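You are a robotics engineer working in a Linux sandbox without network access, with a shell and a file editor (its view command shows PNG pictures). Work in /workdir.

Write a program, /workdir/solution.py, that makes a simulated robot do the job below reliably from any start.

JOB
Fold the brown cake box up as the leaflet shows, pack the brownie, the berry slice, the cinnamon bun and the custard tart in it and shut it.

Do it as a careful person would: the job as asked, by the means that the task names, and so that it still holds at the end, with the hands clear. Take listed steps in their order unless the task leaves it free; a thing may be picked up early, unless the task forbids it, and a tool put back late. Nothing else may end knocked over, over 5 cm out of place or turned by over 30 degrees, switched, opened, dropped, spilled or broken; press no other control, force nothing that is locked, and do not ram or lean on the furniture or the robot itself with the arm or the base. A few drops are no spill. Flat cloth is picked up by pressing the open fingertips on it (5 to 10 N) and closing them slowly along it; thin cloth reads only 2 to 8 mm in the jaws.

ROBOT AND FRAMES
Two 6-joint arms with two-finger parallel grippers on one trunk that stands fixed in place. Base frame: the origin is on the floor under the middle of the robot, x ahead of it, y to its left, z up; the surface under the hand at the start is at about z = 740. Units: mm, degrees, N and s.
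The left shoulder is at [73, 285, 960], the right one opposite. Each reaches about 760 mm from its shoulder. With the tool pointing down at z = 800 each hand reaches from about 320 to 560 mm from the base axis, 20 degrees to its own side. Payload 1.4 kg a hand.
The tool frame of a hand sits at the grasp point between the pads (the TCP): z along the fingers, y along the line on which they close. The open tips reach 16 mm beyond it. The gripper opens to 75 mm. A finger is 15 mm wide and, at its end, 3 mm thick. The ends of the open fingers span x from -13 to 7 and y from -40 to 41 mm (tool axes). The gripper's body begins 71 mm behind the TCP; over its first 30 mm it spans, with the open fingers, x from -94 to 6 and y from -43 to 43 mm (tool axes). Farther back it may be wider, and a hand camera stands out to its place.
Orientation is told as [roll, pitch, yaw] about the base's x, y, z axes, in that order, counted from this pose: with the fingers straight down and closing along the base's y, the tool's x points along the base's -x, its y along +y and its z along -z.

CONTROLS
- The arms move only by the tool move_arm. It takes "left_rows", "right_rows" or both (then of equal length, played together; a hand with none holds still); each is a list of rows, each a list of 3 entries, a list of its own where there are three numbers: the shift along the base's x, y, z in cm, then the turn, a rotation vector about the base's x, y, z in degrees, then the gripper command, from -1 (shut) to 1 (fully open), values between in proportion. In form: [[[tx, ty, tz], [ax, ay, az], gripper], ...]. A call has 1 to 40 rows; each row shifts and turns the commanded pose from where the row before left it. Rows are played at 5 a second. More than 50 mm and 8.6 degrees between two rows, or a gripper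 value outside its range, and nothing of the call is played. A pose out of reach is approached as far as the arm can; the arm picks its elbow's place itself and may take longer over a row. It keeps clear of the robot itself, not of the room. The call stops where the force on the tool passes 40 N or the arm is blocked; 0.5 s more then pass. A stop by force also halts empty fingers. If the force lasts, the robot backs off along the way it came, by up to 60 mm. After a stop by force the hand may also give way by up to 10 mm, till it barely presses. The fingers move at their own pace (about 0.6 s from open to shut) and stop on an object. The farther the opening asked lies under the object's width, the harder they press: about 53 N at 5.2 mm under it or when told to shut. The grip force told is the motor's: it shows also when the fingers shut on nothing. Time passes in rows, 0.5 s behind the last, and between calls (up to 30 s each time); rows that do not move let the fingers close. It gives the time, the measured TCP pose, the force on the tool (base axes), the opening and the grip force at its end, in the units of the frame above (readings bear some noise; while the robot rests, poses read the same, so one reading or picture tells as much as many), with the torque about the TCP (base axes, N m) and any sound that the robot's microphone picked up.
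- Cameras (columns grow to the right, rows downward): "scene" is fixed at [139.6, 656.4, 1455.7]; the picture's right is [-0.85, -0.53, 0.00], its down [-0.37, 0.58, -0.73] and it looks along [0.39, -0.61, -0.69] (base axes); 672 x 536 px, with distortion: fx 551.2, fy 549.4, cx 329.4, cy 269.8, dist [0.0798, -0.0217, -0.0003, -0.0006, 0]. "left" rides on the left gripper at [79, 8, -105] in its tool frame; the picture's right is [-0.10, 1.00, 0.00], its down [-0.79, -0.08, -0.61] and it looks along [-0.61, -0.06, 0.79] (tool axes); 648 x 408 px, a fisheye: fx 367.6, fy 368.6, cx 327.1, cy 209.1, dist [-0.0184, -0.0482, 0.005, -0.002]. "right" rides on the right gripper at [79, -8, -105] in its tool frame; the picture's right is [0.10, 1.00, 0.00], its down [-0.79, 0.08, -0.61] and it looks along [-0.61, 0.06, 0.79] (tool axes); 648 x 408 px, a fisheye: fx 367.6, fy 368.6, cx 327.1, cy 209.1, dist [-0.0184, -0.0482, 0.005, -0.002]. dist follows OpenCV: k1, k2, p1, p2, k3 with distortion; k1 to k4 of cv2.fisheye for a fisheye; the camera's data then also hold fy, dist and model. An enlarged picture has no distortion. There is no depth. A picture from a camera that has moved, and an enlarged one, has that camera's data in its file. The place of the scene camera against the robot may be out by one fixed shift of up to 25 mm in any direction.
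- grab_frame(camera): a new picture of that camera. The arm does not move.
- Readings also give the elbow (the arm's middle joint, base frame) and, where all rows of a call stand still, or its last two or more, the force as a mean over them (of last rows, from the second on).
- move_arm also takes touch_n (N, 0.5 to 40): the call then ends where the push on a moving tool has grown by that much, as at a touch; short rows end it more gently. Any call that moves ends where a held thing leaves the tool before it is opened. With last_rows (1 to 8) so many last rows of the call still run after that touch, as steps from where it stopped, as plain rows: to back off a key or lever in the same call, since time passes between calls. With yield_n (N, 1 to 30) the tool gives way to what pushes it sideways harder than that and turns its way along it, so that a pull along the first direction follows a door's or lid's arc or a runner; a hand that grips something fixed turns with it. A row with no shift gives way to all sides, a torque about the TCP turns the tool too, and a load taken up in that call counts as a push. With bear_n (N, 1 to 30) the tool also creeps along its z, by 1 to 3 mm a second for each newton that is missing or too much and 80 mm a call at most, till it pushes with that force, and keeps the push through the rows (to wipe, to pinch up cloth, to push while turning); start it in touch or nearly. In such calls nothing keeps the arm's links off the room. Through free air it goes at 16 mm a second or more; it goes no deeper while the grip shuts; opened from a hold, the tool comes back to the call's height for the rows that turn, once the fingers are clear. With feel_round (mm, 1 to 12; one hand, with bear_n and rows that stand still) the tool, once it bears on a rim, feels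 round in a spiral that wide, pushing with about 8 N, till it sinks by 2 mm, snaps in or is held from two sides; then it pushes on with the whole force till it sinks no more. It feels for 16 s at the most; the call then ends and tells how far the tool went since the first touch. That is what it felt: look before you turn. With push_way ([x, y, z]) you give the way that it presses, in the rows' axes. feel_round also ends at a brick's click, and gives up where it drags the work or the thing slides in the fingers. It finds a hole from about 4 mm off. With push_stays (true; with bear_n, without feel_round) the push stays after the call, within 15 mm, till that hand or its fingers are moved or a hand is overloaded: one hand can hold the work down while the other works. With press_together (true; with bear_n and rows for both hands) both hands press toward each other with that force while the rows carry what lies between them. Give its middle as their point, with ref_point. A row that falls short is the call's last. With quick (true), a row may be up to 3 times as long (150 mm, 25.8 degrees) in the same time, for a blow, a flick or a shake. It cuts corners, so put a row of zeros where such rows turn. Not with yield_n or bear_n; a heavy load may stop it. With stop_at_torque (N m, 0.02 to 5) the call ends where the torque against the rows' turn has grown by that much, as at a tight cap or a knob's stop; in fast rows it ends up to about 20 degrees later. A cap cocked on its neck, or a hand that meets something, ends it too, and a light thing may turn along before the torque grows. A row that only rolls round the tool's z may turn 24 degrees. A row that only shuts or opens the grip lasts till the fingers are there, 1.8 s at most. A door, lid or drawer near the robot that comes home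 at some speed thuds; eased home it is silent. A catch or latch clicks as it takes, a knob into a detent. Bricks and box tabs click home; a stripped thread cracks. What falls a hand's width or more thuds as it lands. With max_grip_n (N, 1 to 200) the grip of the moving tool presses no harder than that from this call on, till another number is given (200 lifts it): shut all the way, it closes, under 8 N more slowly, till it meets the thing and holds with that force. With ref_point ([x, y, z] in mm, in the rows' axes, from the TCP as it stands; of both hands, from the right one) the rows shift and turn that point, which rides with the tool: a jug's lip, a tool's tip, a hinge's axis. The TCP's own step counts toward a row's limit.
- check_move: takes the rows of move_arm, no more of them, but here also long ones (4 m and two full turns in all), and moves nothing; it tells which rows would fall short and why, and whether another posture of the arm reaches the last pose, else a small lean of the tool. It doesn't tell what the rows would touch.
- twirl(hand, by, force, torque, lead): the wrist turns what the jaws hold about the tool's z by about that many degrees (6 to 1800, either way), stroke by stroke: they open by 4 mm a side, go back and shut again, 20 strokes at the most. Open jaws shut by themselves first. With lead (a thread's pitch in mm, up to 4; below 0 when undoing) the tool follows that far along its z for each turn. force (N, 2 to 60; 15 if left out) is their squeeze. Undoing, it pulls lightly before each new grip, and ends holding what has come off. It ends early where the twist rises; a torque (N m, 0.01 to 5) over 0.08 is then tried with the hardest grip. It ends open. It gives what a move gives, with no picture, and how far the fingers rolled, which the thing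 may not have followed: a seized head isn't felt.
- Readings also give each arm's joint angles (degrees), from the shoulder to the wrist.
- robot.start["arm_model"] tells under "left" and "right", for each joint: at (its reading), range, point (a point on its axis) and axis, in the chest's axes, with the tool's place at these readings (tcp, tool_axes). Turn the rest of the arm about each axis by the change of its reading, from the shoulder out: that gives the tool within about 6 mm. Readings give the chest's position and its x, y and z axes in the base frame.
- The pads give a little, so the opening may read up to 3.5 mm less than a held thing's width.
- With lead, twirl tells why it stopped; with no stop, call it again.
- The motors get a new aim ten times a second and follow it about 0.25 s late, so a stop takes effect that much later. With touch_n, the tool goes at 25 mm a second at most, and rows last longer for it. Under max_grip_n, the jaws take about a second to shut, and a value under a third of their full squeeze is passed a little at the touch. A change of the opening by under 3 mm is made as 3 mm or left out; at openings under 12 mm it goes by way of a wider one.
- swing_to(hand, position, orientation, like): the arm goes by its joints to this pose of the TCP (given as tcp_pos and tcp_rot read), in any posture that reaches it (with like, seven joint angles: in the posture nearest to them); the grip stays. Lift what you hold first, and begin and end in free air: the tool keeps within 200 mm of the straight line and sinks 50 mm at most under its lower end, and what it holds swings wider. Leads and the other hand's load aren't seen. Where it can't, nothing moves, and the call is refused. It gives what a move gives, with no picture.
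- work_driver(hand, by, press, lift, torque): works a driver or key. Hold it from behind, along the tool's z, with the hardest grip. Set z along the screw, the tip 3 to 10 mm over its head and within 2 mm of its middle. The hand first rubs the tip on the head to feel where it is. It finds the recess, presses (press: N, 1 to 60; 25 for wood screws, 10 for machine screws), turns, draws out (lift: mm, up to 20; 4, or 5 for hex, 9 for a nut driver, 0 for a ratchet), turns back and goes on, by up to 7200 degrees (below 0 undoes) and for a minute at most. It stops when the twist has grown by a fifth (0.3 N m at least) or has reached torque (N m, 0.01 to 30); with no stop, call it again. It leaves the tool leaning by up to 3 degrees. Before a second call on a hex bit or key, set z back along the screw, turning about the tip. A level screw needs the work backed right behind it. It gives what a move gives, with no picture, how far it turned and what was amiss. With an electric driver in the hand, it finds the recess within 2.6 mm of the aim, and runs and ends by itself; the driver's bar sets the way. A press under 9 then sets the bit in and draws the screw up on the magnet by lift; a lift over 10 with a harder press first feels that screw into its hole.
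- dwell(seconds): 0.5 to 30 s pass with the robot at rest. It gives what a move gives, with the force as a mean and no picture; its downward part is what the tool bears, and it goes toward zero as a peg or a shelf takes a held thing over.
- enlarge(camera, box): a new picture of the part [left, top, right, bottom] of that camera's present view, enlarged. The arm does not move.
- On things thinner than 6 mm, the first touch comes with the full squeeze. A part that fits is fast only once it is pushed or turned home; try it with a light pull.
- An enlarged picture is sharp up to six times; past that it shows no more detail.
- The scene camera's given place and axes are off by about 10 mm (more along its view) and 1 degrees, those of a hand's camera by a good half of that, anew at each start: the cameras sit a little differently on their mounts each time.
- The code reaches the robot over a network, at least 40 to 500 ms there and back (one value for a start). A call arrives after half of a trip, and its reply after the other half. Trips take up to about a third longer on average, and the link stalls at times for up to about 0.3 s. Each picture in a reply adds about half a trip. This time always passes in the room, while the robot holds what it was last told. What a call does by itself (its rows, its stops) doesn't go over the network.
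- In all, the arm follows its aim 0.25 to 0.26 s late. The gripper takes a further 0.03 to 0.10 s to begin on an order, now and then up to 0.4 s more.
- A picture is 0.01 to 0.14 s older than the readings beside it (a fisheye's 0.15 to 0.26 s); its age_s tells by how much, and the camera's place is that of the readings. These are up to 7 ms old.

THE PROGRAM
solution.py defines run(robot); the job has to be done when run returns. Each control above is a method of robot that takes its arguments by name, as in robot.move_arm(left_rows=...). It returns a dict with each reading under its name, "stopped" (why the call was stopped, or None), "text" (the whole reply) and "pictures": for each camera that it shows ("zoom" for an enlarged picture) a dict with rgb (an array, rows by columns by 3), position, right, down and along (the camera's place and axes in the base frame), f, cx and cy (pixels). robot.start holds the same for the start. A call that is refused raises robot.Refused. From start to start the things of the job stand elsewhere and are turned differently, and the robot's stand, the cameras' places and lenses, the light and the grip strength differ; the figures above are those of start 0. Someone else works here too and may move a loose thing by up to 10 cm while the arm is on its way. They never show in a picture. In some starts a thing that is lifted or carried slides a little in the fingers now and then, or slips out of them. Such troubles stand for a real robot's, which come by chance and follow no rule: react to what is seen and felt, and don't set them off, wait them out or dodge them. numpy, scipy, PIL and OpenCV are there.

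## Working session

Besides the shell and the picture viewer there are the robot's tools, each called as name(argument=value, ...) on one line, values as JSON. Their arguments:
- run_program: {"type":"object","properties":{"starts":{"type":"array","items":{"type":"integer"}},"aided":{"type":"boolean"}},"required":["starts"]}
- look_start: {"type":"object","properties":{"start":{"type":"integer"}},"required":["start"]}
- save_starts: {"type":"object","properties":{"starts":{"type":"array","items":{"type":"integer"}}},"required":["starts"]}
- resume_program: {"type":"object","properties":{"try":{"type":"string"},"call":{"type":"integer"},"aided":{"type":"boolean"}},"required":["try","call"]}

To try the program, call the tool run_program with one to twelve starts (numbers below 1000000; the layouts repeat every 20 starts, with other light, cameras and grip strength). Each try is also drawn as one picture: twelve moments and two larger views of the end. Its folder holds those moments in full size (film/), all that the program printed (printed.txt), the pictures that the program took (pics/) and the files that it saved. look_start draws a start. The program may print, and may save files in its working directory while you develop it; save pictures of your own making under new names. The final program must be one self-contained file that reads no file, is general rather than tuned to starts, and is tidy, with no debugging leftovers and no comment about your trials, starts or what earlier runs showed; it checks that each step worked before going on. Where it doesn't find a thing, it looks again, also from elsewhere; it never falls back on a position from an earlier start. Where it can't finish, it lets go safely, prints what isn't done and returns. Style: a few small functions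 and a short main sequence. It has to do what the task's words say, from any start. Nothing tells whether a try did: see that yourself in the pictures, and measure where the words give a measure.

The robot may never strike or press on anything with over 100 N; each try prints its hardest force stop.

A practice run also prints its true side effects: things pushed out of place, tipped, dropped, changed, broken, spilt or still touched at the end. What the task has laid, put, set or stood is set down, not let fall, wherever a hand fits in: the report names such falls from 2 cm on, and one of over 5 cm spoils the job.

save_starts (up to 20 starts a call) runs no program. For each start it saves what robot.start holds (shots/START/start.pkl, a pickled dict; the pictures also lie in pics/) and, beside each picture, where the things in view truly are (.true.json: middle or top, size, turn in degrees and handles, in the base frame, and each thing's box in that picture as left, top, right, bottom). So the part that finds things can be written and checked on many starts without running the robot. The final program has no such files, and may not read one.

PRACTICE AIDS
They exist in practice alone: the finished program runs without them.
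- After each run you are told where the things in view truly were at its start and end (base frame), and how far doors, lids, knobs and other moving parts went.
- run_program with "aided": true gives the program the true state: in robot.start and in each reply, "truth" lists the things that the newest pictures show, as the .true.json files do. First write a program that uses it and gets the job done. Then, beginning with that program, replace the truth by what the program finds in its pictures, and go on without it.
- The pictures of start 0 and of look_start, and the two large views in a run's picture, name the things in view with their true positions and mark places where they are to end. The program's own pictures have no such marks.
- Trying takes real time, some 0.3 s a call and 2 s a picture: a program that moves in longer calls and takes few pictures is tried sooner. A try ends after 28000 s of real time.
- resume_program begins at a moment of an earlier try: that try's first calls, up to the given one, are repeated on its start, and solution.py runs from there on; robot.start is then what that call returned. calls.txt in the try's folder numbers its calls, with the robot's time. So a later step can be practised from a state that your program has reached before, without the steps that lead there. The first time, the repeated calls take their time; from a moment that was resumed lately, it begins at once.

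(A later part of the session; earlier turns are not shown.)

```bash
cd /workdir; cat d3/flaps.py d3/lid.py d3/shut.py d3/e1.py d3/off.py
```

```text
# ---------------------------------------------------------------- ears and wings

def flap_pose(name, r, z, lean, c):
    """The tool's pose on the flat blank, pointing along a flap's crease, r out from it and z inward of the card."""
    _, at, axis, _ = PANELS[name]
    way, station = (-name[1] * X, 120) if name[0] == 'ear' else (-Y, 282)
    out = np.cross(Z, axis)
    return tool_pose([*at, CARD / 2] - station * way + r * out + z * Z, rot(np.cross(way, out), lean) @ way, c * out)


def roll_tracks(name, most, box, angles):
    """Pinches a flap, turns it about its crease and back to where it will rest, and lets go."""
    carrier, radius, now = (('side', name[1]), 40, angles[name]) if name[0] == 'ear' else ('back', 32, angles[name] + 12)
    for raised in (0, 20, -15) if carrier == 'back' else (0, -8):
        for lean in (0, -20, 15, -35):
            for c in (-1, 1):
                def at(a, f=1):
                    return box @ folded({**angles, carrier: angles[carrier] + raised * f, name: a})[name] @ flap_pose(name, radius, 0, lean, c)

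                rest = 0.6 * most - 6
                yield (raised, lean, c), ([(back(at(now, 0), 50), 56), (at(now, 0), 56)],
                                          [(at(a, min(1, i / 6)), 0) for i, a in enumerate(np.linspace(now, most, 13))],
                                          [(at(a, f), 0) for a, f in zip(np.linspace(most, rest, 7), np.linspace(1, 0, 7))],
                                          [(at(rest, 0), 28), (back(at(rest, 0), 50), 28)])


def fork_tracks(name, box, angles):
    """Straddles the panel that bears a flap, and sweeps the flap down on it, with some mm more for the arms' give."""
    parent, give = box @ folded(angles)[PANELS[name][0]], 20 if name[0] == 'wing' else 6
    for lean in (0, -25, 25):
        for c in (-1, 1):
            def at(r, z, out=0):
                return back(parent @ flap_pose(name, r + 12 + 6 * c, z / 2 - 5, lean, c), out), z + 10

            sweep = [at(34 * np.cos(a) - give * f, 34 * np.sin(a)) for a, f in zip(np.radians([70, 90, 115, 140]), (0.3, 0.65, 0.85, 1))]
            yield (lean, c), ([at(0, 40, 75), at(38, 34, 45), at(38, 30)], sweep, [at(-40, 44), at(0, 48), at(25, 48), at(25, 48, 45), at(0, 40, 75)])


def pinch(rig, hand, force=200):
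    rig.grip(hand, 0, max_grip_n=force, wait=3 if force > 100 else 8); tell(rig, hand, 'pinch')
    return rig.width(hand) > 1.2


def near(rig, crease, by):
    return rig.belief.angles()[crease] + np.linspace(-by, by, 7)


def lid_scan(rig, name):
    """What a look has to find anew, while this flap is worked on."""
    if name not in family('lid'):
        rig.belief.loosen(PANELS[name][0], 2)
        return {}
    for crease in ('back', 'tuck'):
        rig.belief.loosen(crease, 4)
    return {'lid': near(rig, 'lid', 9)}


def reach_flap(rig, name, tracks):
    moving = family('back' if name in family('back') else PANELS[name][0])
    come, *rest = approach(rig, 'left', tracks, moving, shifted=3, scan=lid_scan(rig, name))[1]
    print('  look', bstr(rig.belief))
    follow(rig, 'left', come, step=20)
    return rest


def roll_flap(rig, name, tracks, force=0):
    turn, unturn, go = reach_flap(rig, name, tracks)
    if pinch(rig, 'left'):
        follow(rig, 'left', turn, -force * Z, step=12, turn=6); tell(rig, 'left', 'most')
        follow(rig, 'left', unturn, step=12)
    else:
        go = [(turn[0][0], 56), (back(turn[0][0], 50), 56)]
    rig.grip('left', go[0][1], wait=2)
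    follow(rig, 'left', go, step=20)
    print('  rolled', rig.look('left', shifted=4, scan={**lid_scan(rig, name), name: range(0, 110, 7)}), bstr(rig.belief), tstr())


def squeeze_flap(rig, name):
    sweep, go = reach_flap(rig, name, partial(fork_tracks, name))
    follow(rig, 'left', sweep, step=8); tell(rig, 'left', 'fork')
    pinch(rig, 'left', 30)
    rig.grip('left', 50, max_grip_n=200, wait=2)
    follow(rig, 'left', go, step=15)
    print('  squeezed', rig.look('left', shifted=4, scan={**lid_scan(rig, name), name: range(50, 115, 6)}), bstr(rig.belief), tstr())


def front_tracks(goal, box, angles):
    for lean in (30, 40):
        for u in (0, -30):
            for c in (-1, 1):
                grasp = tool_pose([u, -88, 22], rot(Y, -lean) @ -Z, c * X)
                yield (lean, u, c), ([(back(box @ grasp, 75), 45), (box @ grasp, 45)], [(B @ grasp, 0) for B in between(box, goal, 10)])


def bear_down(rig, T):
    """The hand that holds the front wall presses the middle of the floor on the table."""
    at = apply(inv(T) @ rig.belief.box(), [0, -15, 0])
    rig.go('right', above(T, (rig.tool('right') - T)[2, 3]), force=-10 * Z, at=at, step=8)
    press(rig, 'right', T, -17 * Z, at); tell(rig, 'right', 'hold')


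def hold_front(rig, goal):
    belief = rig.belief
    if 'right' not in rig.busy:
        key, (come, _) = approach(rig, 'right', partial(front_tracks, goal), PANELS, shifted=3)
        follow(rig, 'right', come, step=20)
        pinch(rig, 'right')
        rig.busy.add('right')
        rig.grasp = inv(belief.box()) @ rig.tool('right')
    park(rig, 'left')
    follow(rig, 'right', [(B @ rig.grasp, 0) for B in between(belief.box(), goal, 8)], -2 * Z, step=15, turn=3)
    belief.mean[belief.at['box']] = untwist(goal)
    bear_down(rig, goal @ rig.grasp)
    rig.look('scene', shifted=8)


def behind(angle, r, tilt):
    """The key that has the fingertip on the outer face of a wall at that angle."""
    c, s = np.cos(np.radians(angle)), np.sin(np.radians(angle))
    return r * c + 4 * s, 1.5 + r * s - 4 * c, 0, tilt


LIFT_LID = [[(305, 80, 0, -35), (300, 9, 0, -35)], [(252, 9, 0, -35)],
            [(x, z, 0, -35) for x, z in ((236, 18), (222, 65), (191, 110), (150, 146), (108, 167), (65, 176), (15, 176), (-35, 165))], [(40, 175, 0, -35), (130, 170, 0, -35), (220, 130, 0, -40)]]
LIFT_BACK = [[(220, 90, 0, -45), (150, 30, 0, -50)], [(36, 24, 0, -50)],
             [behind(a, 38, tilt) for a, tilt in ((45, -50), (60, -45), (75, -38), (90, -32))] + [(-12, 38, 0, -30)], [(60, 50, 0, -35), (120, 110, 0, -35)]]


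def lift(rig, parts, usual):
    belief = rig.belief
    tracks = stances(rig, 'left', 'back', (0, -30), (20, 35, 5, -10), parts)
    hold_front(rig, best_place(rig, usual, lambda box: roomiest(rig, 'left', tracks, family('back'), box, arm=balls('right', PARK['right'], 0))[0]))
    come, under, sweep, leave = approach(rig, 'left', tracks, family('back'))[1]
    follow(rig, 'left', come, step=20)
    follow(rig, 'right', [(belief.box() @ hinge([0, -93, 0], X, a) @ rig.grasp, 0) for a in (0, 6, 12)], -4 * Z, turn=3); tell(rig, 'right', 'tilt')
    follow(rig, 'left', under, step=12); tell(rig, 'left', 'under')
    follow(rig, 'right', [(belief.box() @ rig.grasp, 0)], -8 * Z, turn=3)
    bear_down(rig, belief.box() @ rig.grasp)
    for k in (sweep[:2], sweep[2:4], sweep[4:]):
        follow(rig, 'left', k, step=12); tell(rig, 'left', 'sweep')
    follow(rig, 'left', leave, step=20)
    belief.loosen('tuck', 2)
    print(rig.look('scene', scan={'back': range(0, 61, 10), 'lid': range(0, 61, 10)}), rig.look('left', shifted=0), bstr(belief), tstr()); fine('back', 'lid', 'tuck')


def raise_lid(rig, usual):
    lift(rig, LIFT_LID, usual)
    lift(rig, LIFT_BACK, usual)


def tuck_tracks(box, angles):
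    for low in (38, 28):
        for lean in (40, 20):
            for c in (-1, 1):
                def at(a, f):
                    lowered = {'back': angles['back'] * (1 - f) + 3 * f, 'lid': angles['lid'] * (1 - f) + low * f, 'tuck': a}
                    return box @ folded({**angles, **lowered})['tuck'] @ tool_pose([0, 329, 1.5], rot(Z, lean) @ -Y, c * X)

                yield (low, lean, c), ([(back(at(15, 0), 70), 70), (at(15, 0), 70)], [(at(a, f), 0) for a, f in zip(np.linspace(15, 118, 10), np.linspace(0, 1, 10))],
                                       [(at(a, f), 0) for a, f in zip(np.linspace(118, 62, 7), np.linspace(1, 0.2, 7))], [(at(62, 0.2), 40), (back(at(62, 0.2), 70), 40)])


def fold_wing(rig, s, usual):
    name = ('wing', s)
    tracks = partial(roll_tracks, name, 115), partial(fork_tracks, name)
    hold_front(rig, best_place(rig, usual, lambda box: min(roomiest(rig, 'left', t, family('back'), box, arm=balls('right', PARK['right'], 0))[0] for t in tracks)))
    roll_flap(rig, name, tracks[0])
    squeeze_flap(rig, name)


SHUT_LEFT = [[(150, 70, 0, -55, 1), (100, 10, 0, -55, 1)], [(40, 8, 0, -55, 1), (3, 44, 0, -55, 1), (3, 44, 75, -55, 1), (-6, 42, 75, -26, 1)]]
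SHUT_RIGHT = [[(45, 95, 0, -30), (25, 30, 0, -50)], [(3, 25, 0, -50), (45, 95, 0, -30), (-20, 72, 0, -20), (-30, 56, 0, -10)]]


def see(rig, h, what=''):
    rig.picture('scene'); take(rig.last); print(what, h.tip(1), 'w%.0f' % h.width(), h.push(), tstr())


def lower_lid(rig, usual):
    belief = rig.belief
    left, right = stances(rig, 'left', 'back', (0,), (20, 35, 5, -10), SHUT_LEFT), stances(rig, 'right', 'front', (0,), (20, 35, 5), SHUT_RIGHT)
    hold_front(rig, best_place(rig, usual, lambda box: min(roomiest(rig, hand, t, family('back'), box, arm=balls(OTHER[hand], PARK[OTHER[hand]], 0))[0] for hand, t in (('left', left), ('right', right)))))
    let_go(rig, 'right')
    key, (come, _) = approach(rig, 'right', right, PANELS, scan={'back': range(0, 50, 8), 'lid': range(25, 70, 7)})
    follow(rig, 'right', come, step=20)
    rig.busy.add('right')
    r = Stance(rig, 'right', belief.box(), 'front', *key)
    key, (come, _) = approach(rig, 'left', left, family('back'))
    h = Stance(rig, 'left', belief.box(), 'back', *key)
    print(bstr(belief))
    follow(rig, 'left', come, step=20)
    r.go(r.stop(3, 25, 0, -50, force=(-2, 0)))
    a = belief.angles()['back']
    h.go(*[h.stop(*behind(b, r_, -55), 1, -f * np.array([np.sin(np.radians(b)), -np.cos(np.radians(b))])) for b, r_, f in ((a - 4, 65, 0), (a - 4, 46, 0), (40, 42, 2), (60, 42, 3))], step=8); see(rig, h)
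    h.go(h.stop(14, 42, 0, -55, 1, (-4, 1)), h.stop(-2, 44, 0, -55, 1, (-6, 0)), step=6); see(rig, h)
    h.go(*[h.stop(-2, 44, w, -55, 1, (-6, 0)) for w in (13, 20, 27)], step=8); see(rig, h)
    h.go(*[h.stop(-2, 44, w, -55, 1, (-6, 0)) for w in (35, 45, 55, 65, 75)], step=8); see(rig, h)
    h.go(h.stop(-2, 42, 75, -26, 1, (-6, 0)), step=8, turn=3); see(rig, h)
    h.go(h.stop(3, 42, 75, -26, 1), step=4)
    r.go(r.stop(30, 30, 0, -50), r.stop(60, 70, 0, -40), r.stop(45, 130, 0, -25), step=15); see(rig, h)
    belief.expect('back', 87, 3); belief.loosen('tuck', 3)
    print(rig.look('right', shifted=6, scan={'lid': range(55, 90, 4), 'tuck': range(35, 80, 8)}), bstr(belief), tstr())
    rig.keys = [(s.c, s.lean) for s in (r, h)]


def tuck_in(rig):
    belief = rig.belief
    r, h = Stance(rig, 'right', belief.box(), 'front', 0, *rig.keys[0]), Stance(rig, 'left', belief.box(), 'back', 0, *rig.keys[1])
    r.go(r.stop(30, 92, 0, -35), r.stop(0, 88, 0, -35), step=10)
    for x, z, f in ((-15, 82, 3), (-28, 80, 6), (-30, 72, 6), (-28, 64, 6)):
        rig.play({'right': [r.stop(x, z, 0, -35, force=(-f, 0))], 'left': [h.stop(3, 42, 75, -26, 1, (-f, 0))]}, step=5); see(rig, r); fine('back', 'lid', 'tuck')
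    rig.play({'right': [r.stop(10, 64, 0, -35)], 'left': [h.stop(3, 42, 75, -26, 1)]}, step=5); see(rig, r); fine('back', 'lid', 'tuck')
    h.go(h.stop(25, 70, 75, -25, 1), h.stop(60, 120, 75, -25, 1), step=10)
    r.go(r.stop(15, 110, 0, -20), r.stop(-30, 110, 0, 0), r.stop(-30, 90, 0, 0), step=12); see(rig, r); fine('back', 'lid', 'tuck')
    for _ in range(2):
        rig.play({'right': [(rig.command['right'], 0)]}, wait=15, bear_n=10, push_way=[0, 0, -1]); rig.command['right'] = rig.reading('right'); see(rig, r); fine('back', 'lid', 'tuck')
    r.go(r.stop(-25, 65, 0, -10), r.stop(-10, 130, 0, -10), step=5); see(rig, r)
    rig.busy.clear(); park(rig, 'left'); park(rig, 'right'); rig.robot.dwell(seconds=10); see(rig, r); fine(*CREASES)


def trial(rig):
    if stage(rig, 'j'):
        fold_wing(rig, -1, (390, 170, -12))
    if stage(rig, 'k'):
        fold_wing(rig, 1, (390, 130, 30))
    if stage(rig, 'l'):
        hold_front(rig, best_place(rig, (400, 170, 0), lambda box: roomiest(rig, 'left', tuck_tracks, family('back'), box, arm=balls('right', PARK['right'], 0))[0]))
        roll_flap(rig, 'tuck', tuck_tracks)
    if stage(rig, 'm'):
        lower_lid(rig, (390, 130, 5))
    if stage(rig, 'n'):
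        tuck_in(rig)
    if stage(rig, 'o'): pass
import json,pickle,os,sys,time
_d='/workdir/d3'
for _f in os.environ.get('MODS','geo').split(): exec(open(f'{_d}/{_f}.py').read())
np.set_printoptions(precision=2,suppress=True,linewidth=170)
def load(f):
    p=json.load(open(f.replace('.png','.json')))
    p={k:(np.array(v,float) if isinstance(v,list) else v) for k,v in p.items()}
    p['rgb']=cv2.imread(f)[:,:,::-1].copy(); return p
def save(f,rgb): cv2.imwrite(f,np.ascontiguousarray(rgb[:,:,::-1]))
def start(i):
    s=pickle.load(open(f'/workdir/shots/{i}/start.pkl','rb')); th={}
    for c in('scene','left','right'):
        for x in json.load(open(f'/workdir/shots/{i}/pics/000_{c}.true.json'))['things']: th[x['name'].replace('brown cake box','').strip()]=x
    return s,th
def sheet(ims,cols,f,scale=1):
    ims=[cv2.resize(i,None,fx=scale,fy=scale,interpolation=cv2.INTER_AREA) if scale!=1 else i for i in ims]
    h=max(i.shape[0] for i in ims);w=max(i.shape[1] for i in ims)
    W=np.full((h*((len(ims)+cols-1)//cols),w*cols,3),255,np.uint8)
    for k,i in enumerate(ims): W[k//cols*h:k//cols*h+i.shape[0],k%cols*w:k%cols*w+i.shape[1]]=i if i.ndim==3 else i[...,None]
    save(f,W)
def dots(im,uv,col=(0,255,255),r=1):
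    for p in uv:
        if np.all(np.abs(p)<5000): cv2.circle(im,tuple((p*8).astype(int).tolist()),int(r*8),col,-1,cv2.LINE_AA,3)
    return im
def tool_of(r,h): return pose(r[h+'_tcp_pos'],Rotation.from_euler('xyz',r[h+'_tcp_rot'],degrees=True).as_matrix()@DOWN)
class Fake:
    def __init__(s): s.furniture,s.table_edge,s.busy,s.belief=[],0,set(),Belief()
    def width(s,h): return 0
def B(x,y,yaw): return pose([x,y,740],rot(Z,yaw))
def angs(**k):
    a={n:0 for n in CREASES}
    for n in CREASES:
        for key,v in k.items():
            if key in (n, n[0]): a[n]=v
    return a
def why(rig,hand,track,box,A,moving,arm):
    worst={}
    for i,part in enumerate(track):
        for j,(T,w) in enumerate(part):
            q=ik(hand,T)
            if np.isnan(q[0]): worst['reach']=(-99,i,j); continue
            b=balls(hand,q,w); palm=b[:-11][b[:-11,3]>12]; m=np.minimum(q-LOW,HIGH-q)
            d={'j%d'%(k+1):3*m[k] for k in range(6)}
            d.update(elbow=2*(q[2]-30),body=clearance(b[:-3],BODY+rig.furniture),card=3*clearance(b,cards(box,A,moving if i else ())),arm=gap(b,arm)-35,own=gap(palm,b[-3:]),table=(palm[:,2]-palm[:,3]).min()-TABLE+10)
            for k,v in d.items():
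                if v<worst.get(k,(30,))[0]: worst[k]=(v,i,j)
    return ' '.join('%s %.0f@%d.%d'%(k,*v) for k,v in sorted(worst.items(),key=lambda x:x[1][0])[:3])
```

```bash
cd /workdir; ls d2; wc -l d2/*.py; cat d2/lib2.py d2/side.py
```

```text
arm.py
belief.py
blank.py
dbg.py
e1.py
e10.py
e11.py
e12.py
e13.py
e14.py
e2.py
e3.py
e4.py
e5.py
e6.py
e7.py
e8.py
e9.py
eye.py
front.py
geo.py
lib.py
lib2.py
lib3.py
lib_old.py
lid.py
mk.sh
off.py
rig.py
side.py
   87 d2/arm.py
  105 d2/belief.py
  104 d2/blank.py
   73 d2/dbg.py
   47 d2/e1.py
   13 d2/e10.py
   10 d2/e11.py
   22 d2/e12.py
   29 d2/e13.py
   16 d2/e14.py
   52 d2/e2.py
   14 d2/e3.py
   29 d2/e4.py
   13 d2/e5.py
   37 d2/e6.py
   14 d2/e7.py
   28 d2/e8.py
   67 d2/e9.py
   88 d2/eye.py
   59 d2/front.py
   98 d2/geo.py
  222 d2/lib.py
  313 d2/lib2.py
   55 d2/lib3.py
  121 d2/lib_old.py
  130 d2/lid.py
   25 d2/off.py
  135 d2/rig.py
   24 d2/side.py
 2030 total


# ---------------------------------------------------------------- tracks

def tool_pose(tips, way, camera):
    """The tool with the middle of its fingertips at a point, pointing this way, its camera toward that side."""
    z = unit(way)
    x = unit(camera - np.dot(camera, z) * z)
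    return pose(np.asarray(tips, float) - 16 * z, np.column_stack([x, np.cross(z, x), z]))


def back(T, by):
    return T @ pose(-by * Z)


def room(hand, track, things):
    """The least room, in mm, that the arm has at these (pose, opening); a degree of a joint counts as 3."""
    least = np.inf
    for T, width in track:
        q = ik(hand, T)
        if margin(q) < 0:
            return -99 + margin(q)
        b = balls(hand, q, width)
        body = b[b[:, 3] > 12]
        least = min(least, 3 * margin(q), 2 * (q[2] - 30), chest_gap(b), gap(b, things), (body[:, 2] - body[:, 3]).min() - TABLE + 10)
    return least


def swept(hand, track, spare=35):
    return np.vstack([balls(hand, ik(hand, T), width) for T, width in track]) + [0, 0, 0, spare]


def roll_track(box, angles, name, grasp, most, rest):
    """Comes to a flap, pinches it, turns it about its crease and back to where it will rest, and lets go."""
    def at(angle):
        return box @ folded({**angles, name: angle})[name] @ grasp

    start = angles[name]
    come = [(back(at(start), 70), 64), (at(start), 64)]
    turn = [(at(a), 0) for a in [*np.linspace(start, most, 13), most, *np.linspace(most, rest, 6)]]
    return come, turn, [(at(rest), 26), (back(at(rest), 70), 26)]


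def ear_tracks(box, angles, s, t, most=140):
    for side in (87, 80):
        for lean in (0, 15, -15, 30):
            for c in (-1, 1):
                grasp = tool_pose([s * 120, t * (127 + 3 * c), 1.5], rot(Z, s * t * lean) @ (-s * X), c * t * Y)
                yield (side, lean, c), roll_track(box, {**angles, ('side', s): side}, ('ear', s, t), grasp, most, 88)


def obstacles(rig, but=()):
    """Balls on what stands about, and on the box's raised panels but those named."""
    P = apply(rig.belief.box(), edge_points(folded(rig.belief.angles()))[0])
    P = P[(P[:, 2] > TABLE + 9) & ~owned_by(but)][::2]
    return np.vstack([np.c_[P, np.zeros(len(P))], [[0, 0, 0, 0]]])


def roomiest(hand, options, things, enough=40):
    """Of these (key, parts of a track), the first with enough room, or else that with the most."""
    best = (-np.inf, None)
    for key, parts in options:
        best = max(best, (room(hand, [k for part in parts for k in part[::3] + part[-1:]], things), key, parts), key=lambda b: b[0])
        if best[0] > enough:
            break
    print('  plan', hand, 'room %.0f' % best[0], best[1])
    if best[0] < 0:
        raise Trouble('no room')
    return best[1:]


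def follow(rig, hand, track, force=None, **options):
    if not rig.play({hand: [(rig.aim(hand, T, force), width) for T, width in track]}, **options):
        raise Trouble('stopped')


def rise(rig, hand, height=130):
    T = rig.tool(hand)
    if T[2, 3] < TABLE + height - 20:
        rig.go(hand, pose(Z * (TABLE + height - T[2, 3])) @ T, step=30, max_grip_n=200)


def arrive(rig, hand, T, width):
    """Swings the hand over to a pose, by way of poses high above the box."""
    rise(rig, hand)
    rig.swing(hand, pose(Z * max(0, TABLE + 130 - T[2, 3])) @ T, width)
    follow(rig, hand, [(T, width)], step=25)
    rig.command[hand] = rig.reading(hand)


def park(rig, hand):
    rise(rig, hand)
    rig.swing(hand, pose([330, 430 * SIDE[hand], 930], DOWN))


def pin_tracks(hand, box, spots):
    for lean in (15, 30, 45):
        for spot in spots:
            p = apply(box, [*spot, CARD])
            out = unit((p - [60, 300 * SIDE[hand], 0]) * [1, 1, 0])
            for turn in (0, 35, -35):
                for roll in (0, 45, -45, 90, -90):
                    T = tool_pose(p + 3 * Z, rot(Z, turn) @ rot(np.cross(out, Z), lean) @ -Z, rot(Z, turn + roll) @ -out)
                    yield (lean, spot, turn, roll), [[(pose(70 * Z) @ T, 0), (T, 0)]]


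def push(rig, hand):
    return -np.array(rig.last[hand + '_ft_force'])


def pin(rig, hand, spots, things, force=14):
    """Holds the box down with shut fingers on one of these spots."""
    (high, low), = roomiest(hand, pin_tracks(hand, rig.belief.box(), spots), things)[1]
    arrive(rig, hand, *high)
    follow(rig, hand, [(pose(8 * Z) @ low[0], 0)], step=20)
    rig.settle(hand, pose(8 * Z) @ low[0], 2)
    for _ in range(8):
        pressed = -push(rig, hand)[2]
        if pressed > force - 4:
            break
        rig.go(hand, pose(Z * (rig.tool(hand) - low[0])[2, 3]) @ low[0], force=-min(force, pressed + 10) * Z, step=8)
    print('  pin', apply(inv(rig.belief.box()) @ rig.tool(hand), TIP), push(rig, hand))


def tell(rig, hand, what=''):
    r = rig.last
    print('  ' + what, apply(inv(rig.belief.box()) @ rig.tool(hand), TIP).round(), 'w%.1f/%.0f' % (r[hand + '_width'], r[hand + '_gripper_force']), 'F', (push(rig, hand) @ rig.belief.box()[:3, :3]).round(), tstr())


def fold_ear(rig, s, t, most=140, press=0):
    name = ('ear', s, t)
    things = obstacles(rig, family(('side', s)))
    key, parts = roomiest('left', ear_tracks(rig.belief.box(), rig.belief.angles(), s, t, most), things, 50)
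    arrive(rig, 'left', *parts[0][0])
    rig.look('left', shifted=5)
    come, turn, go = dict(ear_tracks(rig.belief.box(), rig.belief.angles(), s, t, most))[key]
    follow(rig, 'left', come, step=20)
    rig.grip('left', 0, max_grip_n=25, wait=8)
    follow(rig, 'left', turn[:14], -press * Z, step=12, turn=6); tell(rig, 'left', 'most')
    follow(rig, 'left', turn[14:], step=12, turn=8)
    rig.grip('left', go[0][1], max_grip_n=200, wait=2)
    follow(rig, 'left', go, step=20)
    rig.belief.loosen(('side', s), 4)
    rig.belief.expect(name, 85, 10)
    rig.look('left', shifted=10)
    print(bstr(rig.belief), tstr())


def between(A, B, count):
    """Poses from A to B, both lying flat."""
    turn = untwist(B @ inv(A))[5]
    return [pose(A[:3, 3] + f * (B - A)[:3, 3], rot(Z, f * turn) @ A[:3, :3]) for f in np.linspace(0, 1, count)]


def carry_tracks(box, angles, goal, tip=0):
    for lean in (0, 20, -20):
        for s in (s for s in (-1, 1) if angles['side', s] > 55):
            for v in (25, -25):
                for c in (-1, 1):
                    grasp = folded({('side', s): 86})['side', s] @ tool_pose([s * 112, v, 1.5], rot(Z, lean) @ (-s * X), c * Y)
                    way = [(B @ grasp, 0) for B in between(box, goal, 10)]
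                    yield (lean, s, v, c), ([(pose(70 * Z) @ way[0][0], 64), (way[0][0], 64)], way, [(way[-1][0], 40), (pose(70 * Z) @ way[-1][0], 40)],
                                            [(goal @ hinge([0, -91.5, 0], X, a) @ grasp, 0) for a in np.linspace(0, tip, 8)])


def carry(rig, x, y, yaw, tip=0):
    belief = rig.belief
    goal = pose([x, y, belief.box()[2, 3]], rot(Z, yaw))
    key, parts = roomiest('left', carry_tracks(belief.box(), belief.angles(), goal, tip), obstacles(rig, PANELS))
    arrive(rig, 'left', *parts[0][0])
    rig.look('left', shifted=5)
    come, way, go, arc = dict(carry_tracks(belief.box(), belief.angles(), goal, tip))[key]
    follow(rig, 'left', come, step=20)
    rig.grip('left', 0, max_grip_n=30, wait=8); tell(rig, 'left', 'pinch')
    follow(rig, 'left', way, -1.5 * Z, step=15, turn=3, wait=1)
    if tip:
        rig.grip('left', 0, max_grip_n=200, wait=1)
        for part in (arc, arc[::-1]):
            follow(rig, 'left', part, -4 * Z, step=15, turn=4); tell(rig, 'left', 'tip')
    rig.grip('left', go[0][1], max_grip_n=200, wait=2)
    follow(rig, 'left', go, step=20)
    belief.mean[belief.at['box'][[0, 1, 5]]] = x, y, yaw
    rig.look('left', shifted=8)
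    print('carried', bstr(rig.belief), tstr())


class Stance:
    """A hand's way of working in a frame that rides with the box: its fingers close along the frame's x, its camera
    lies toward c * y, and it leans toward the camera. Pad 1 is the one at larger x, pad -1 the other, 0 their middle."""

    def __init__(self, rig, hand, local, c, lean):
        self.rig, self.hand, self.local, self.c, self.lean = rig, hand, local, c, lean

    def frame(self):
        return self.rig.belief.box() @ self.local

    def corner(self, pad, width):
        return np.array([np.interp(self.lean, [-5, 5], [-5, 6.5]), self.c * pad * width / 2, 16])

    def pose(self, point, pad=0, width=0, tilt=0):
        """The tool's pose with that pad's tip at the point, the hand tilted toward smaller x."""
        R = rot(Y, -tilt) @ rot(X, -self.c * self.lean) @ np.column_stack([self.c * Y, self.c * X, -Z])
        return self.frame() @ pose(np.asarray(point, float) - R @ self.corner(pad, width), R)

    def stop(self, point, pad=0, width=0, tilt=0, force=(0, 0, 0), opening=None):
        aim = self.rig.aim(self.hand, self.pose(point, pad, width, tilt), self.frame()[:3, :3] @ force, self.corner(pad, width))
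        return aim, width if opening is None else opening

    def go(self, *stops, **options):
        return self.rig.play({self.hand: stops}, **options)

    def width(self):
        return self.rig.width(self.hand)

    def tip(self, pad=0, more=0):
        return apply(inv(self.frame()) @ self.rig.tool(self.hand), self.corner(pad, self.width() + more))

    def tilt(self):
        across = self.c * self.frame()[:3, :3].T @ self.rig.tool(self.hand)[:3, 1]
        return np.degrees(np.arcsin(across[2]))

    def push(self):
        return push(self.rig, self.hand) @ self.frame()[:3, :3]

    def share(self):
        """How much of the hand's push pad -1 bears, by the torque at the wrist."""
        R, last = self.rig.reading(self.hand)[:3, :3], self.rig.last
        force, moment = np.array(last[self.hand + '_ft_force']) @ R, 1000 * np.array(last[self.hand + '_moment']) @ R
        return 0.5 - self.c * (moment[0] + 16 * force[1]) / min(force[2], -5) / 78


def crease_frame(name, offset=0):
    """A frame under a flat flap's crease, with x toward its free edge."""
    _, at, axis, _ = PANELS[name]
    return pose(np.array([*at, 0]) + offset * np.abs(axis), np.column_stack([np.cross(Z, axis), -axis, Z]))


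def stances(rig, hand, name, offsets, leans, keys):
    for lean in leans:
        for offset in offsets:
            for c in (-1, 1):
                h = Stance(rig, hand, crease_frame(name, offset), c, lean)
                yield (offset, c, lean), [[(h.pose(*key), key[2])] for key in keys]


def choose(rig, hand, name, offsets, leans, keys, things):
    (offset, c, lean), _ = roomiest(hand, stances(rig, hand, name, offsets, leans, keys), things)
    return Stance(rig, hand, crease_frame(name, offset), c, lean)


PRESS, BIAS, GRIP = 24, 2, 12


def bite(h, name, inside, most):
    """One fingertip holds the card down inside a crease; the other pad takes the flap's edge, and the hand tilts."""
    h.go(h.stop([-inside, 0, 16], -1, 75, 0), h.stop([-inside, 0, 6], -1, 75, 0), step=15, max_grip_n=200)
    level, s = 0, ''
    for i in range(16):
        pressed = -h.push()[2]
        if pressed > PRESS - 6:
            s += '%.2f ' % h.share()
            if 0.55 < h.share() < 0.87:
                break
            level += np.clip(4 * (0.7 - h.share()), -1.3, 1.3)
        h.go(h.stop([-inside, 0, h.tip(-1)[2]], -1, 75, level, -min(PRESS, pressed + 10) * Z), step=8)
    s += 'n%d lv%.1f F%.0f,%.0f t%.1f z%.1f ' % (i, level, *h.push()[::2], h.tilt(), h.tip(-1)[2])
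    h.rig.grip(h.hand, 0, max_grip_n=GRIP, wait=4)
    s += 'w%.0f/%.0f sh%.1f a%.0f |' % (h.width(), h.rig.last[h.hand + '_gripper_force'], h.share(), tang(name))
    for tilts in ((level + 2, level + 4, 6, 12, 18, 24), (30, 36), (43, 50)):
        if h.width() > 1.2 and tilts[0] < most:
            at, level = h.tip(-1, 6), tilts[-1]
            h.go(*[h.stop(at, -1, h.width() + 6, tilt, (-BIAS, 0, -PRESS), 0) for tilt in tilts], step=30)
            s += ' %.0f(%.0f,%.0f;%.0f,%.0f)' % (tang(name), h.tip(-1)[0], h.width(), *h.push()[::2])
    held, at = h.width(), h.tip(-1, 6)
    widths = [held, *np.arange(held, 75, 8), 75, 75]
    h.go(*[h.stop(at, -1, w + 6, level, -4 * Z, lag) for w, lag in zip(widths[1:], widths)], h.stop(at + 10 * Z, -1, 81, min(level, 15), opening=75), step=20, max_grip_n=200)
    print(s, 'rest %.0f' % tang(name))
    return held


def lift_flap(rig, name, offsets, reach, most, done):
    inside = 69 - reach
    keys = [([-inside - 10, 0, 95], -1, 75, 0), ([-inside, 0, 3], -1, 75, -3), ([-inside, 0, 3], -1, 55, most), ([-5, 0, 3], -1, 10, most)]
    h = choose(rig, 'left', name, offsets, (10, 20, 0, -10), keys, obstacles(rig))
    arrive(rig, 'left', h.pose(*keys[0]), 75)
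    rig.look(h.hand, shifted=5)
    for _ in range(6):
        held = bite(h, name, inside, most)
        h.go(h.stop(*keys[0]), step=25)
        rig.look(h.hand, shifted=8, skip=family(name))
        if done(held):
            return
    raise Trouble('flap')


def roll_front(rig):
    keys = [([x, 0, z], -1, w, tilt) for x, z, w, tilt in (
        (128, 70, 0, -30), (122, 7, 0, -35), (92, 7, 0, -35), (70, 22, 0, -35), (45, 52, 0, -30), (12, 78, 0, -25), (-12, 80, 14, -25), (-30, 68, 36, -25),
        (-36, 54, 41, -18), (-34, 36, 37, -8), (-24, 22, 27, 0), (-11, 16, 14, 0))]
    h = choose(rig, 'right', 'front', (0, -20, -40), (0, 10, -10, 20, -20, 30), keys, obstacles(rig, [('ear', s, -1) for s in (-1, 1)] + family('front')))
    arm = swept('right', [(h.pose(*key), key[2]) for key in keys[5:]])
    pin(rig, 'left', [(u, 118) for u in (0, 40, -40)], np.vstack([obstacles(rig), arm]))
    arrive(rig, 'right', h.pose(*keys[0]), 0)
    rig.look('right', shifted=5, skip=family('front'))
    for k in keys[1:]:
        ok = h.go(h.stop(*k), step=10, turn=4); tell(rig, 'right', '')
        if not ok:
            return
    rig.grip('right', 0, max_grip_n=30, wait=5); tell(rig, 'right', 'pinch')
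    h.go(h.stop([-3, 0, 18], 0, 45), h.stop([-3, 0, 110], 0, 45), step=15, max_grip_n=200); tell(rig, 'right', 'free')
    for name in ('front', 'rim', 'inner', ('side', 1), ('side', -1), ('ear', 1, -1), ('ear', -1, -1)):
        rig.belief.expect(name, 90, 2)
    rig.look('right')


def arc(angle, r):
    """A point on the outer face of a flap at this angle, in its crease's frame, and the way into that face."""
    way, normal = rot(Y, -angle) @ X, rot(Y, -angle) @ Z
    return 1.5 * Z + r * way - 1.5 * normal, normal


def flatten(rig, s, r=46):
    name = ('side', s)
    start = rig.belief.angles()[name]
    keys = [(arc(start, 38)[0] + [22, 0, 70], -1, 0, 0), (arc(start, 38)[0] + [22, 0, 0], -1, 0, 0), (arc(150, r)[0], -1, 0, 0)]
    h = choose(rig, 'left', name, (30, 0), (10, 20, 0, -10), keys, np.vstack([obstacles(rig, family(name)), swept('right', [(rig.tool('right'), 0)])]))
    arrive(rig, 'left', h.pose(*keys[0]), 0)
    rig.look('left', shifted=5)
    h.go(h.stop(*keys[1]), *[h.stop(arc(a, min(r, 38 + (a - start) / 5))[0], -1, 0, 0, arc(a, r)[1] * (a - start) / 15) for a in np.linspace(start, 138, 8)], step=8)
    print('tip', h.tip(-1), h.push(), tang(name))
    for f in (12, 22, 30, 34, 34):
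        ok = h.go(h.stop(h.tip(-1), -1, 0, 0, (-f / 4, 0, -f)), step=4)
        print('tip', ok, h.tip(-1), h.push(), tang(name), tang(('ear', s, 1)), tang(('ear', s, -1)))
    h.go(h.stop(h.tip(-1), -1, 0, 0), h.stop(arc(120, 46)[0], -1, 0, 0), h.stop(arc(95, 46)[0], -1, 0, 0), h.stop([15, 0, 100], -1, 0, 0), step=10)
    print('rest', tang(name), tstr())
    rig.belief.expect(name, 88, 4)
    rig.look('left', shifted=5)
```

```bash
cd /workdir; ls runs | tail -14; for s in 0 14; do echo == $s; cut -c1-260 runs/068_start$s/printed.txt | head -40; done
```

```text
063_start30
064_start30
065_start30
066_start30
067_start1
067_start13
067_start17
067_start3
067_start5
067_start7
068_start0
068_start11
068_start14
068_start2
== 0
== mark a call 0 0s T[326 50 741 -36.0 ]
True True False B[344 53 742.5 -34.8 ]
  room 40 (0, -1, 10)
  raise 18: [-16.2   5. ] [  9.1 -28.8] w30/7 a-0 | 0(-6,0;4,-26) rest 0
    True B[347 50 742.0 -35.0 ] T[328 48 742 -36.0 ]
  raise 18: [-16.2   6.1] [  7.8 -27.1] w38/1 a0 | 0(-5,12;3,-27) 0(-7,0;8,-33) rest 0
    True B[353 42 741.9 -33.2 ] T[333 40 742 -34.0 ]
  raise 18: [-14.1   6.4] [  5.9 -27.9] w26/7 a-0 | -0(2,0;3,-26) rest 0
    True B[352 39 741.7 -33.0 ] T[334 37 742 -34.0 ]
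  raise 18: [-13.8   5.4] [  8.  -27.4] w36/1 a0 | 0(-1,12;3,-27) 0(-3,0;8,-34) rest 0
    True B[357 29 741.6 -31.2 ] T[339 27 742 -32.0 ]
CRASH Trouble('the left hand cannot reach [450. -23. 815.]') [('fold_side', 931), ('raise_side', 888), ('lean_on', 874), ('stop', 839), ('aim', 543), ('joints_for', 535)] T[339 27 742 -32.0 ]
== 14
== mark a call 0 0s T[407 114 741 32.0 ]
True True False B[426 118 741.8 32.2 ]
  room 39 (0, 1, 10)
  raise 18: [-14.8   2.8] [  6.9 -29.2] w61/11 a4 | 24(-13,60;-1,-29) 37(-5,50;-2,-25) 44(-2,47;-2,-24) 44(-1,47;0,-26) 44(-1,47;4,-32) rest 18
    True B[430 118 741.9 31.3 side+=18] T[411 117 741 31.0 side+=18]
  raise 18: [-12.2   2.3] [  7.6 -28.6] w52/9 a20 | 39(-8,50;-1,-29) 52(-6,46;-0,-27) 62(-6,45;3,-29) 63(-5,45;4,-34) 63(-4,45;5,-33) rest 32
    True B[437 121 742.0 30.9 side+=33] T[419 120 742 31.0 side+=32]
  ! 60 ['stopped in row 1: the force at 40 N']
  ! 62 ['stopped in row 2: the force at 43 N']
  raise 18: [-11.6   4.4] [  5.1 -24.2] w36/6 a46 | 54(-1,29;4,-5) 100(-6,15;3,-27) 116(1,12;-0,-4) 129(-4,3;4,-31) rest 69
    True B[443 127 741.9 30.1 side+=69] T[424 127 742 30.0 side+=69]
  ! 74 ['stopped in row 5: the force at 43 N']
  ! 78 ['stopped in row 3: the force at 46 N']
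  bend 43: [-51.1   0.1] [  0.8 -27.3] last 23  75 110(-50,50/0;2,-33) 105(-39,42/1;0,-6) ears 0 rest 69 0
    True B[432 125 741.9 29.2 ] T[416 125 742 29.0 ]
  ! 86 ['stopped in row 3: the force at 46 N']
  ! 90 ['stopped in row 2: the force at 44 N']
  bend 44: [-53.7  -2.4] [  2.2 -30.7] last 22  75 119(-55,47/0;5,-33) 108(-45,47/1;0,-4) ears 0 rest 69 0
    True B[426 123 741.9 28.7 ] T[409 122 742 28.0 ]
  ! 98 ['stopped in row 3: the force at 50 N']
  ! 102 ['stopped in row 2: the force at 48 N']
  bend 44: [-55.9  -4.2] [  4.  -32.2] last 20  69 123(-56,44/0;6,-33) 116(-45,41/0;-1,-6) ears 0 rest 70 0
    True B[418 120 741.9 28.0 ] T[401 119 742 28.0 ]
  ! 111 ['stopped in row 4: the force at 48 N']
  ! 116 ['stopped in row 2: the force at 44 N']
  bend 45: [-54.8  -1.4] [  4.4 -29.3] last 18  75 124(-56,43/0;3,-31) 114(-46,43/0;-0,-6) ears 0 rest 71 0
    True B[412 118 741.9 27.5 side+=71] T[395 117 742 27.0 side+=71]
  room 39 (0, -1, 10)
  raise 18: [-13.3   2.1] [  5.2 -25.4] w60/14 a4 | 24(-8,59;-3,-28) 34(2,47;-5,-21) 42(2,47;-2,-24) 42(2,47;-2,-27) 42(1,47;-3,-25) rest 19
    True B[411 114 741.9 27.6 side-=18] T[395 117 742 27.0 side-=19]
  raise 18: [-12.    1.5] [  6.4 -25.3] w55/14 a22 | 42(-6,53;-2,-27) 53(0,45;-6,-22) 62(0,45;-4,-25) 62(-0,45;-2,-25) 62(-0,45;-2,-26) rest 32
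    True B[409 113 741.8 27.7 side-=33] T[394 116 742 27.0 side-=32]
  raise 18: [-12.6   3.3] [  5.3 -26.1] w42/5 a45 | 86(-3,21;-1,-22) 118(-3,3;-1,-22) rest 59
    True B[408 111 741.9 27.7 side-=59] T[392 114 742 27.0 side-=59]
  bend 36: [-30.5   0.8] [ -2.2 -24.2] last 19  59 42(-17,46/13;-4,-20) 43(-12,40/32;-1,-32) ears 0 rest 45 0
    True B[419 120 741.8 29.1 side-=46] T[404 123 742 29.0 side-=45]
  raise 28: [-17.5   1.2] [  5.6 -25.6] w31/2 a72 | 106(-9,15;-2,-23) 119(-3,2;-4,-17) rest 63
    True B[418 120 741.9 30.2 side-=64] T[402 122 742 30.0 side-=63]
  bend 39: [-33.7   3.5] [-0.1 -0.3] last 19  63 47(-22,46/13;-3,-19) 49(-17,40/31;-2,-31) ears 0 rest 49 0
    True B[432 130 741.8 32.3 side-=50] T[417 132 742 32.0 side-=49]
```

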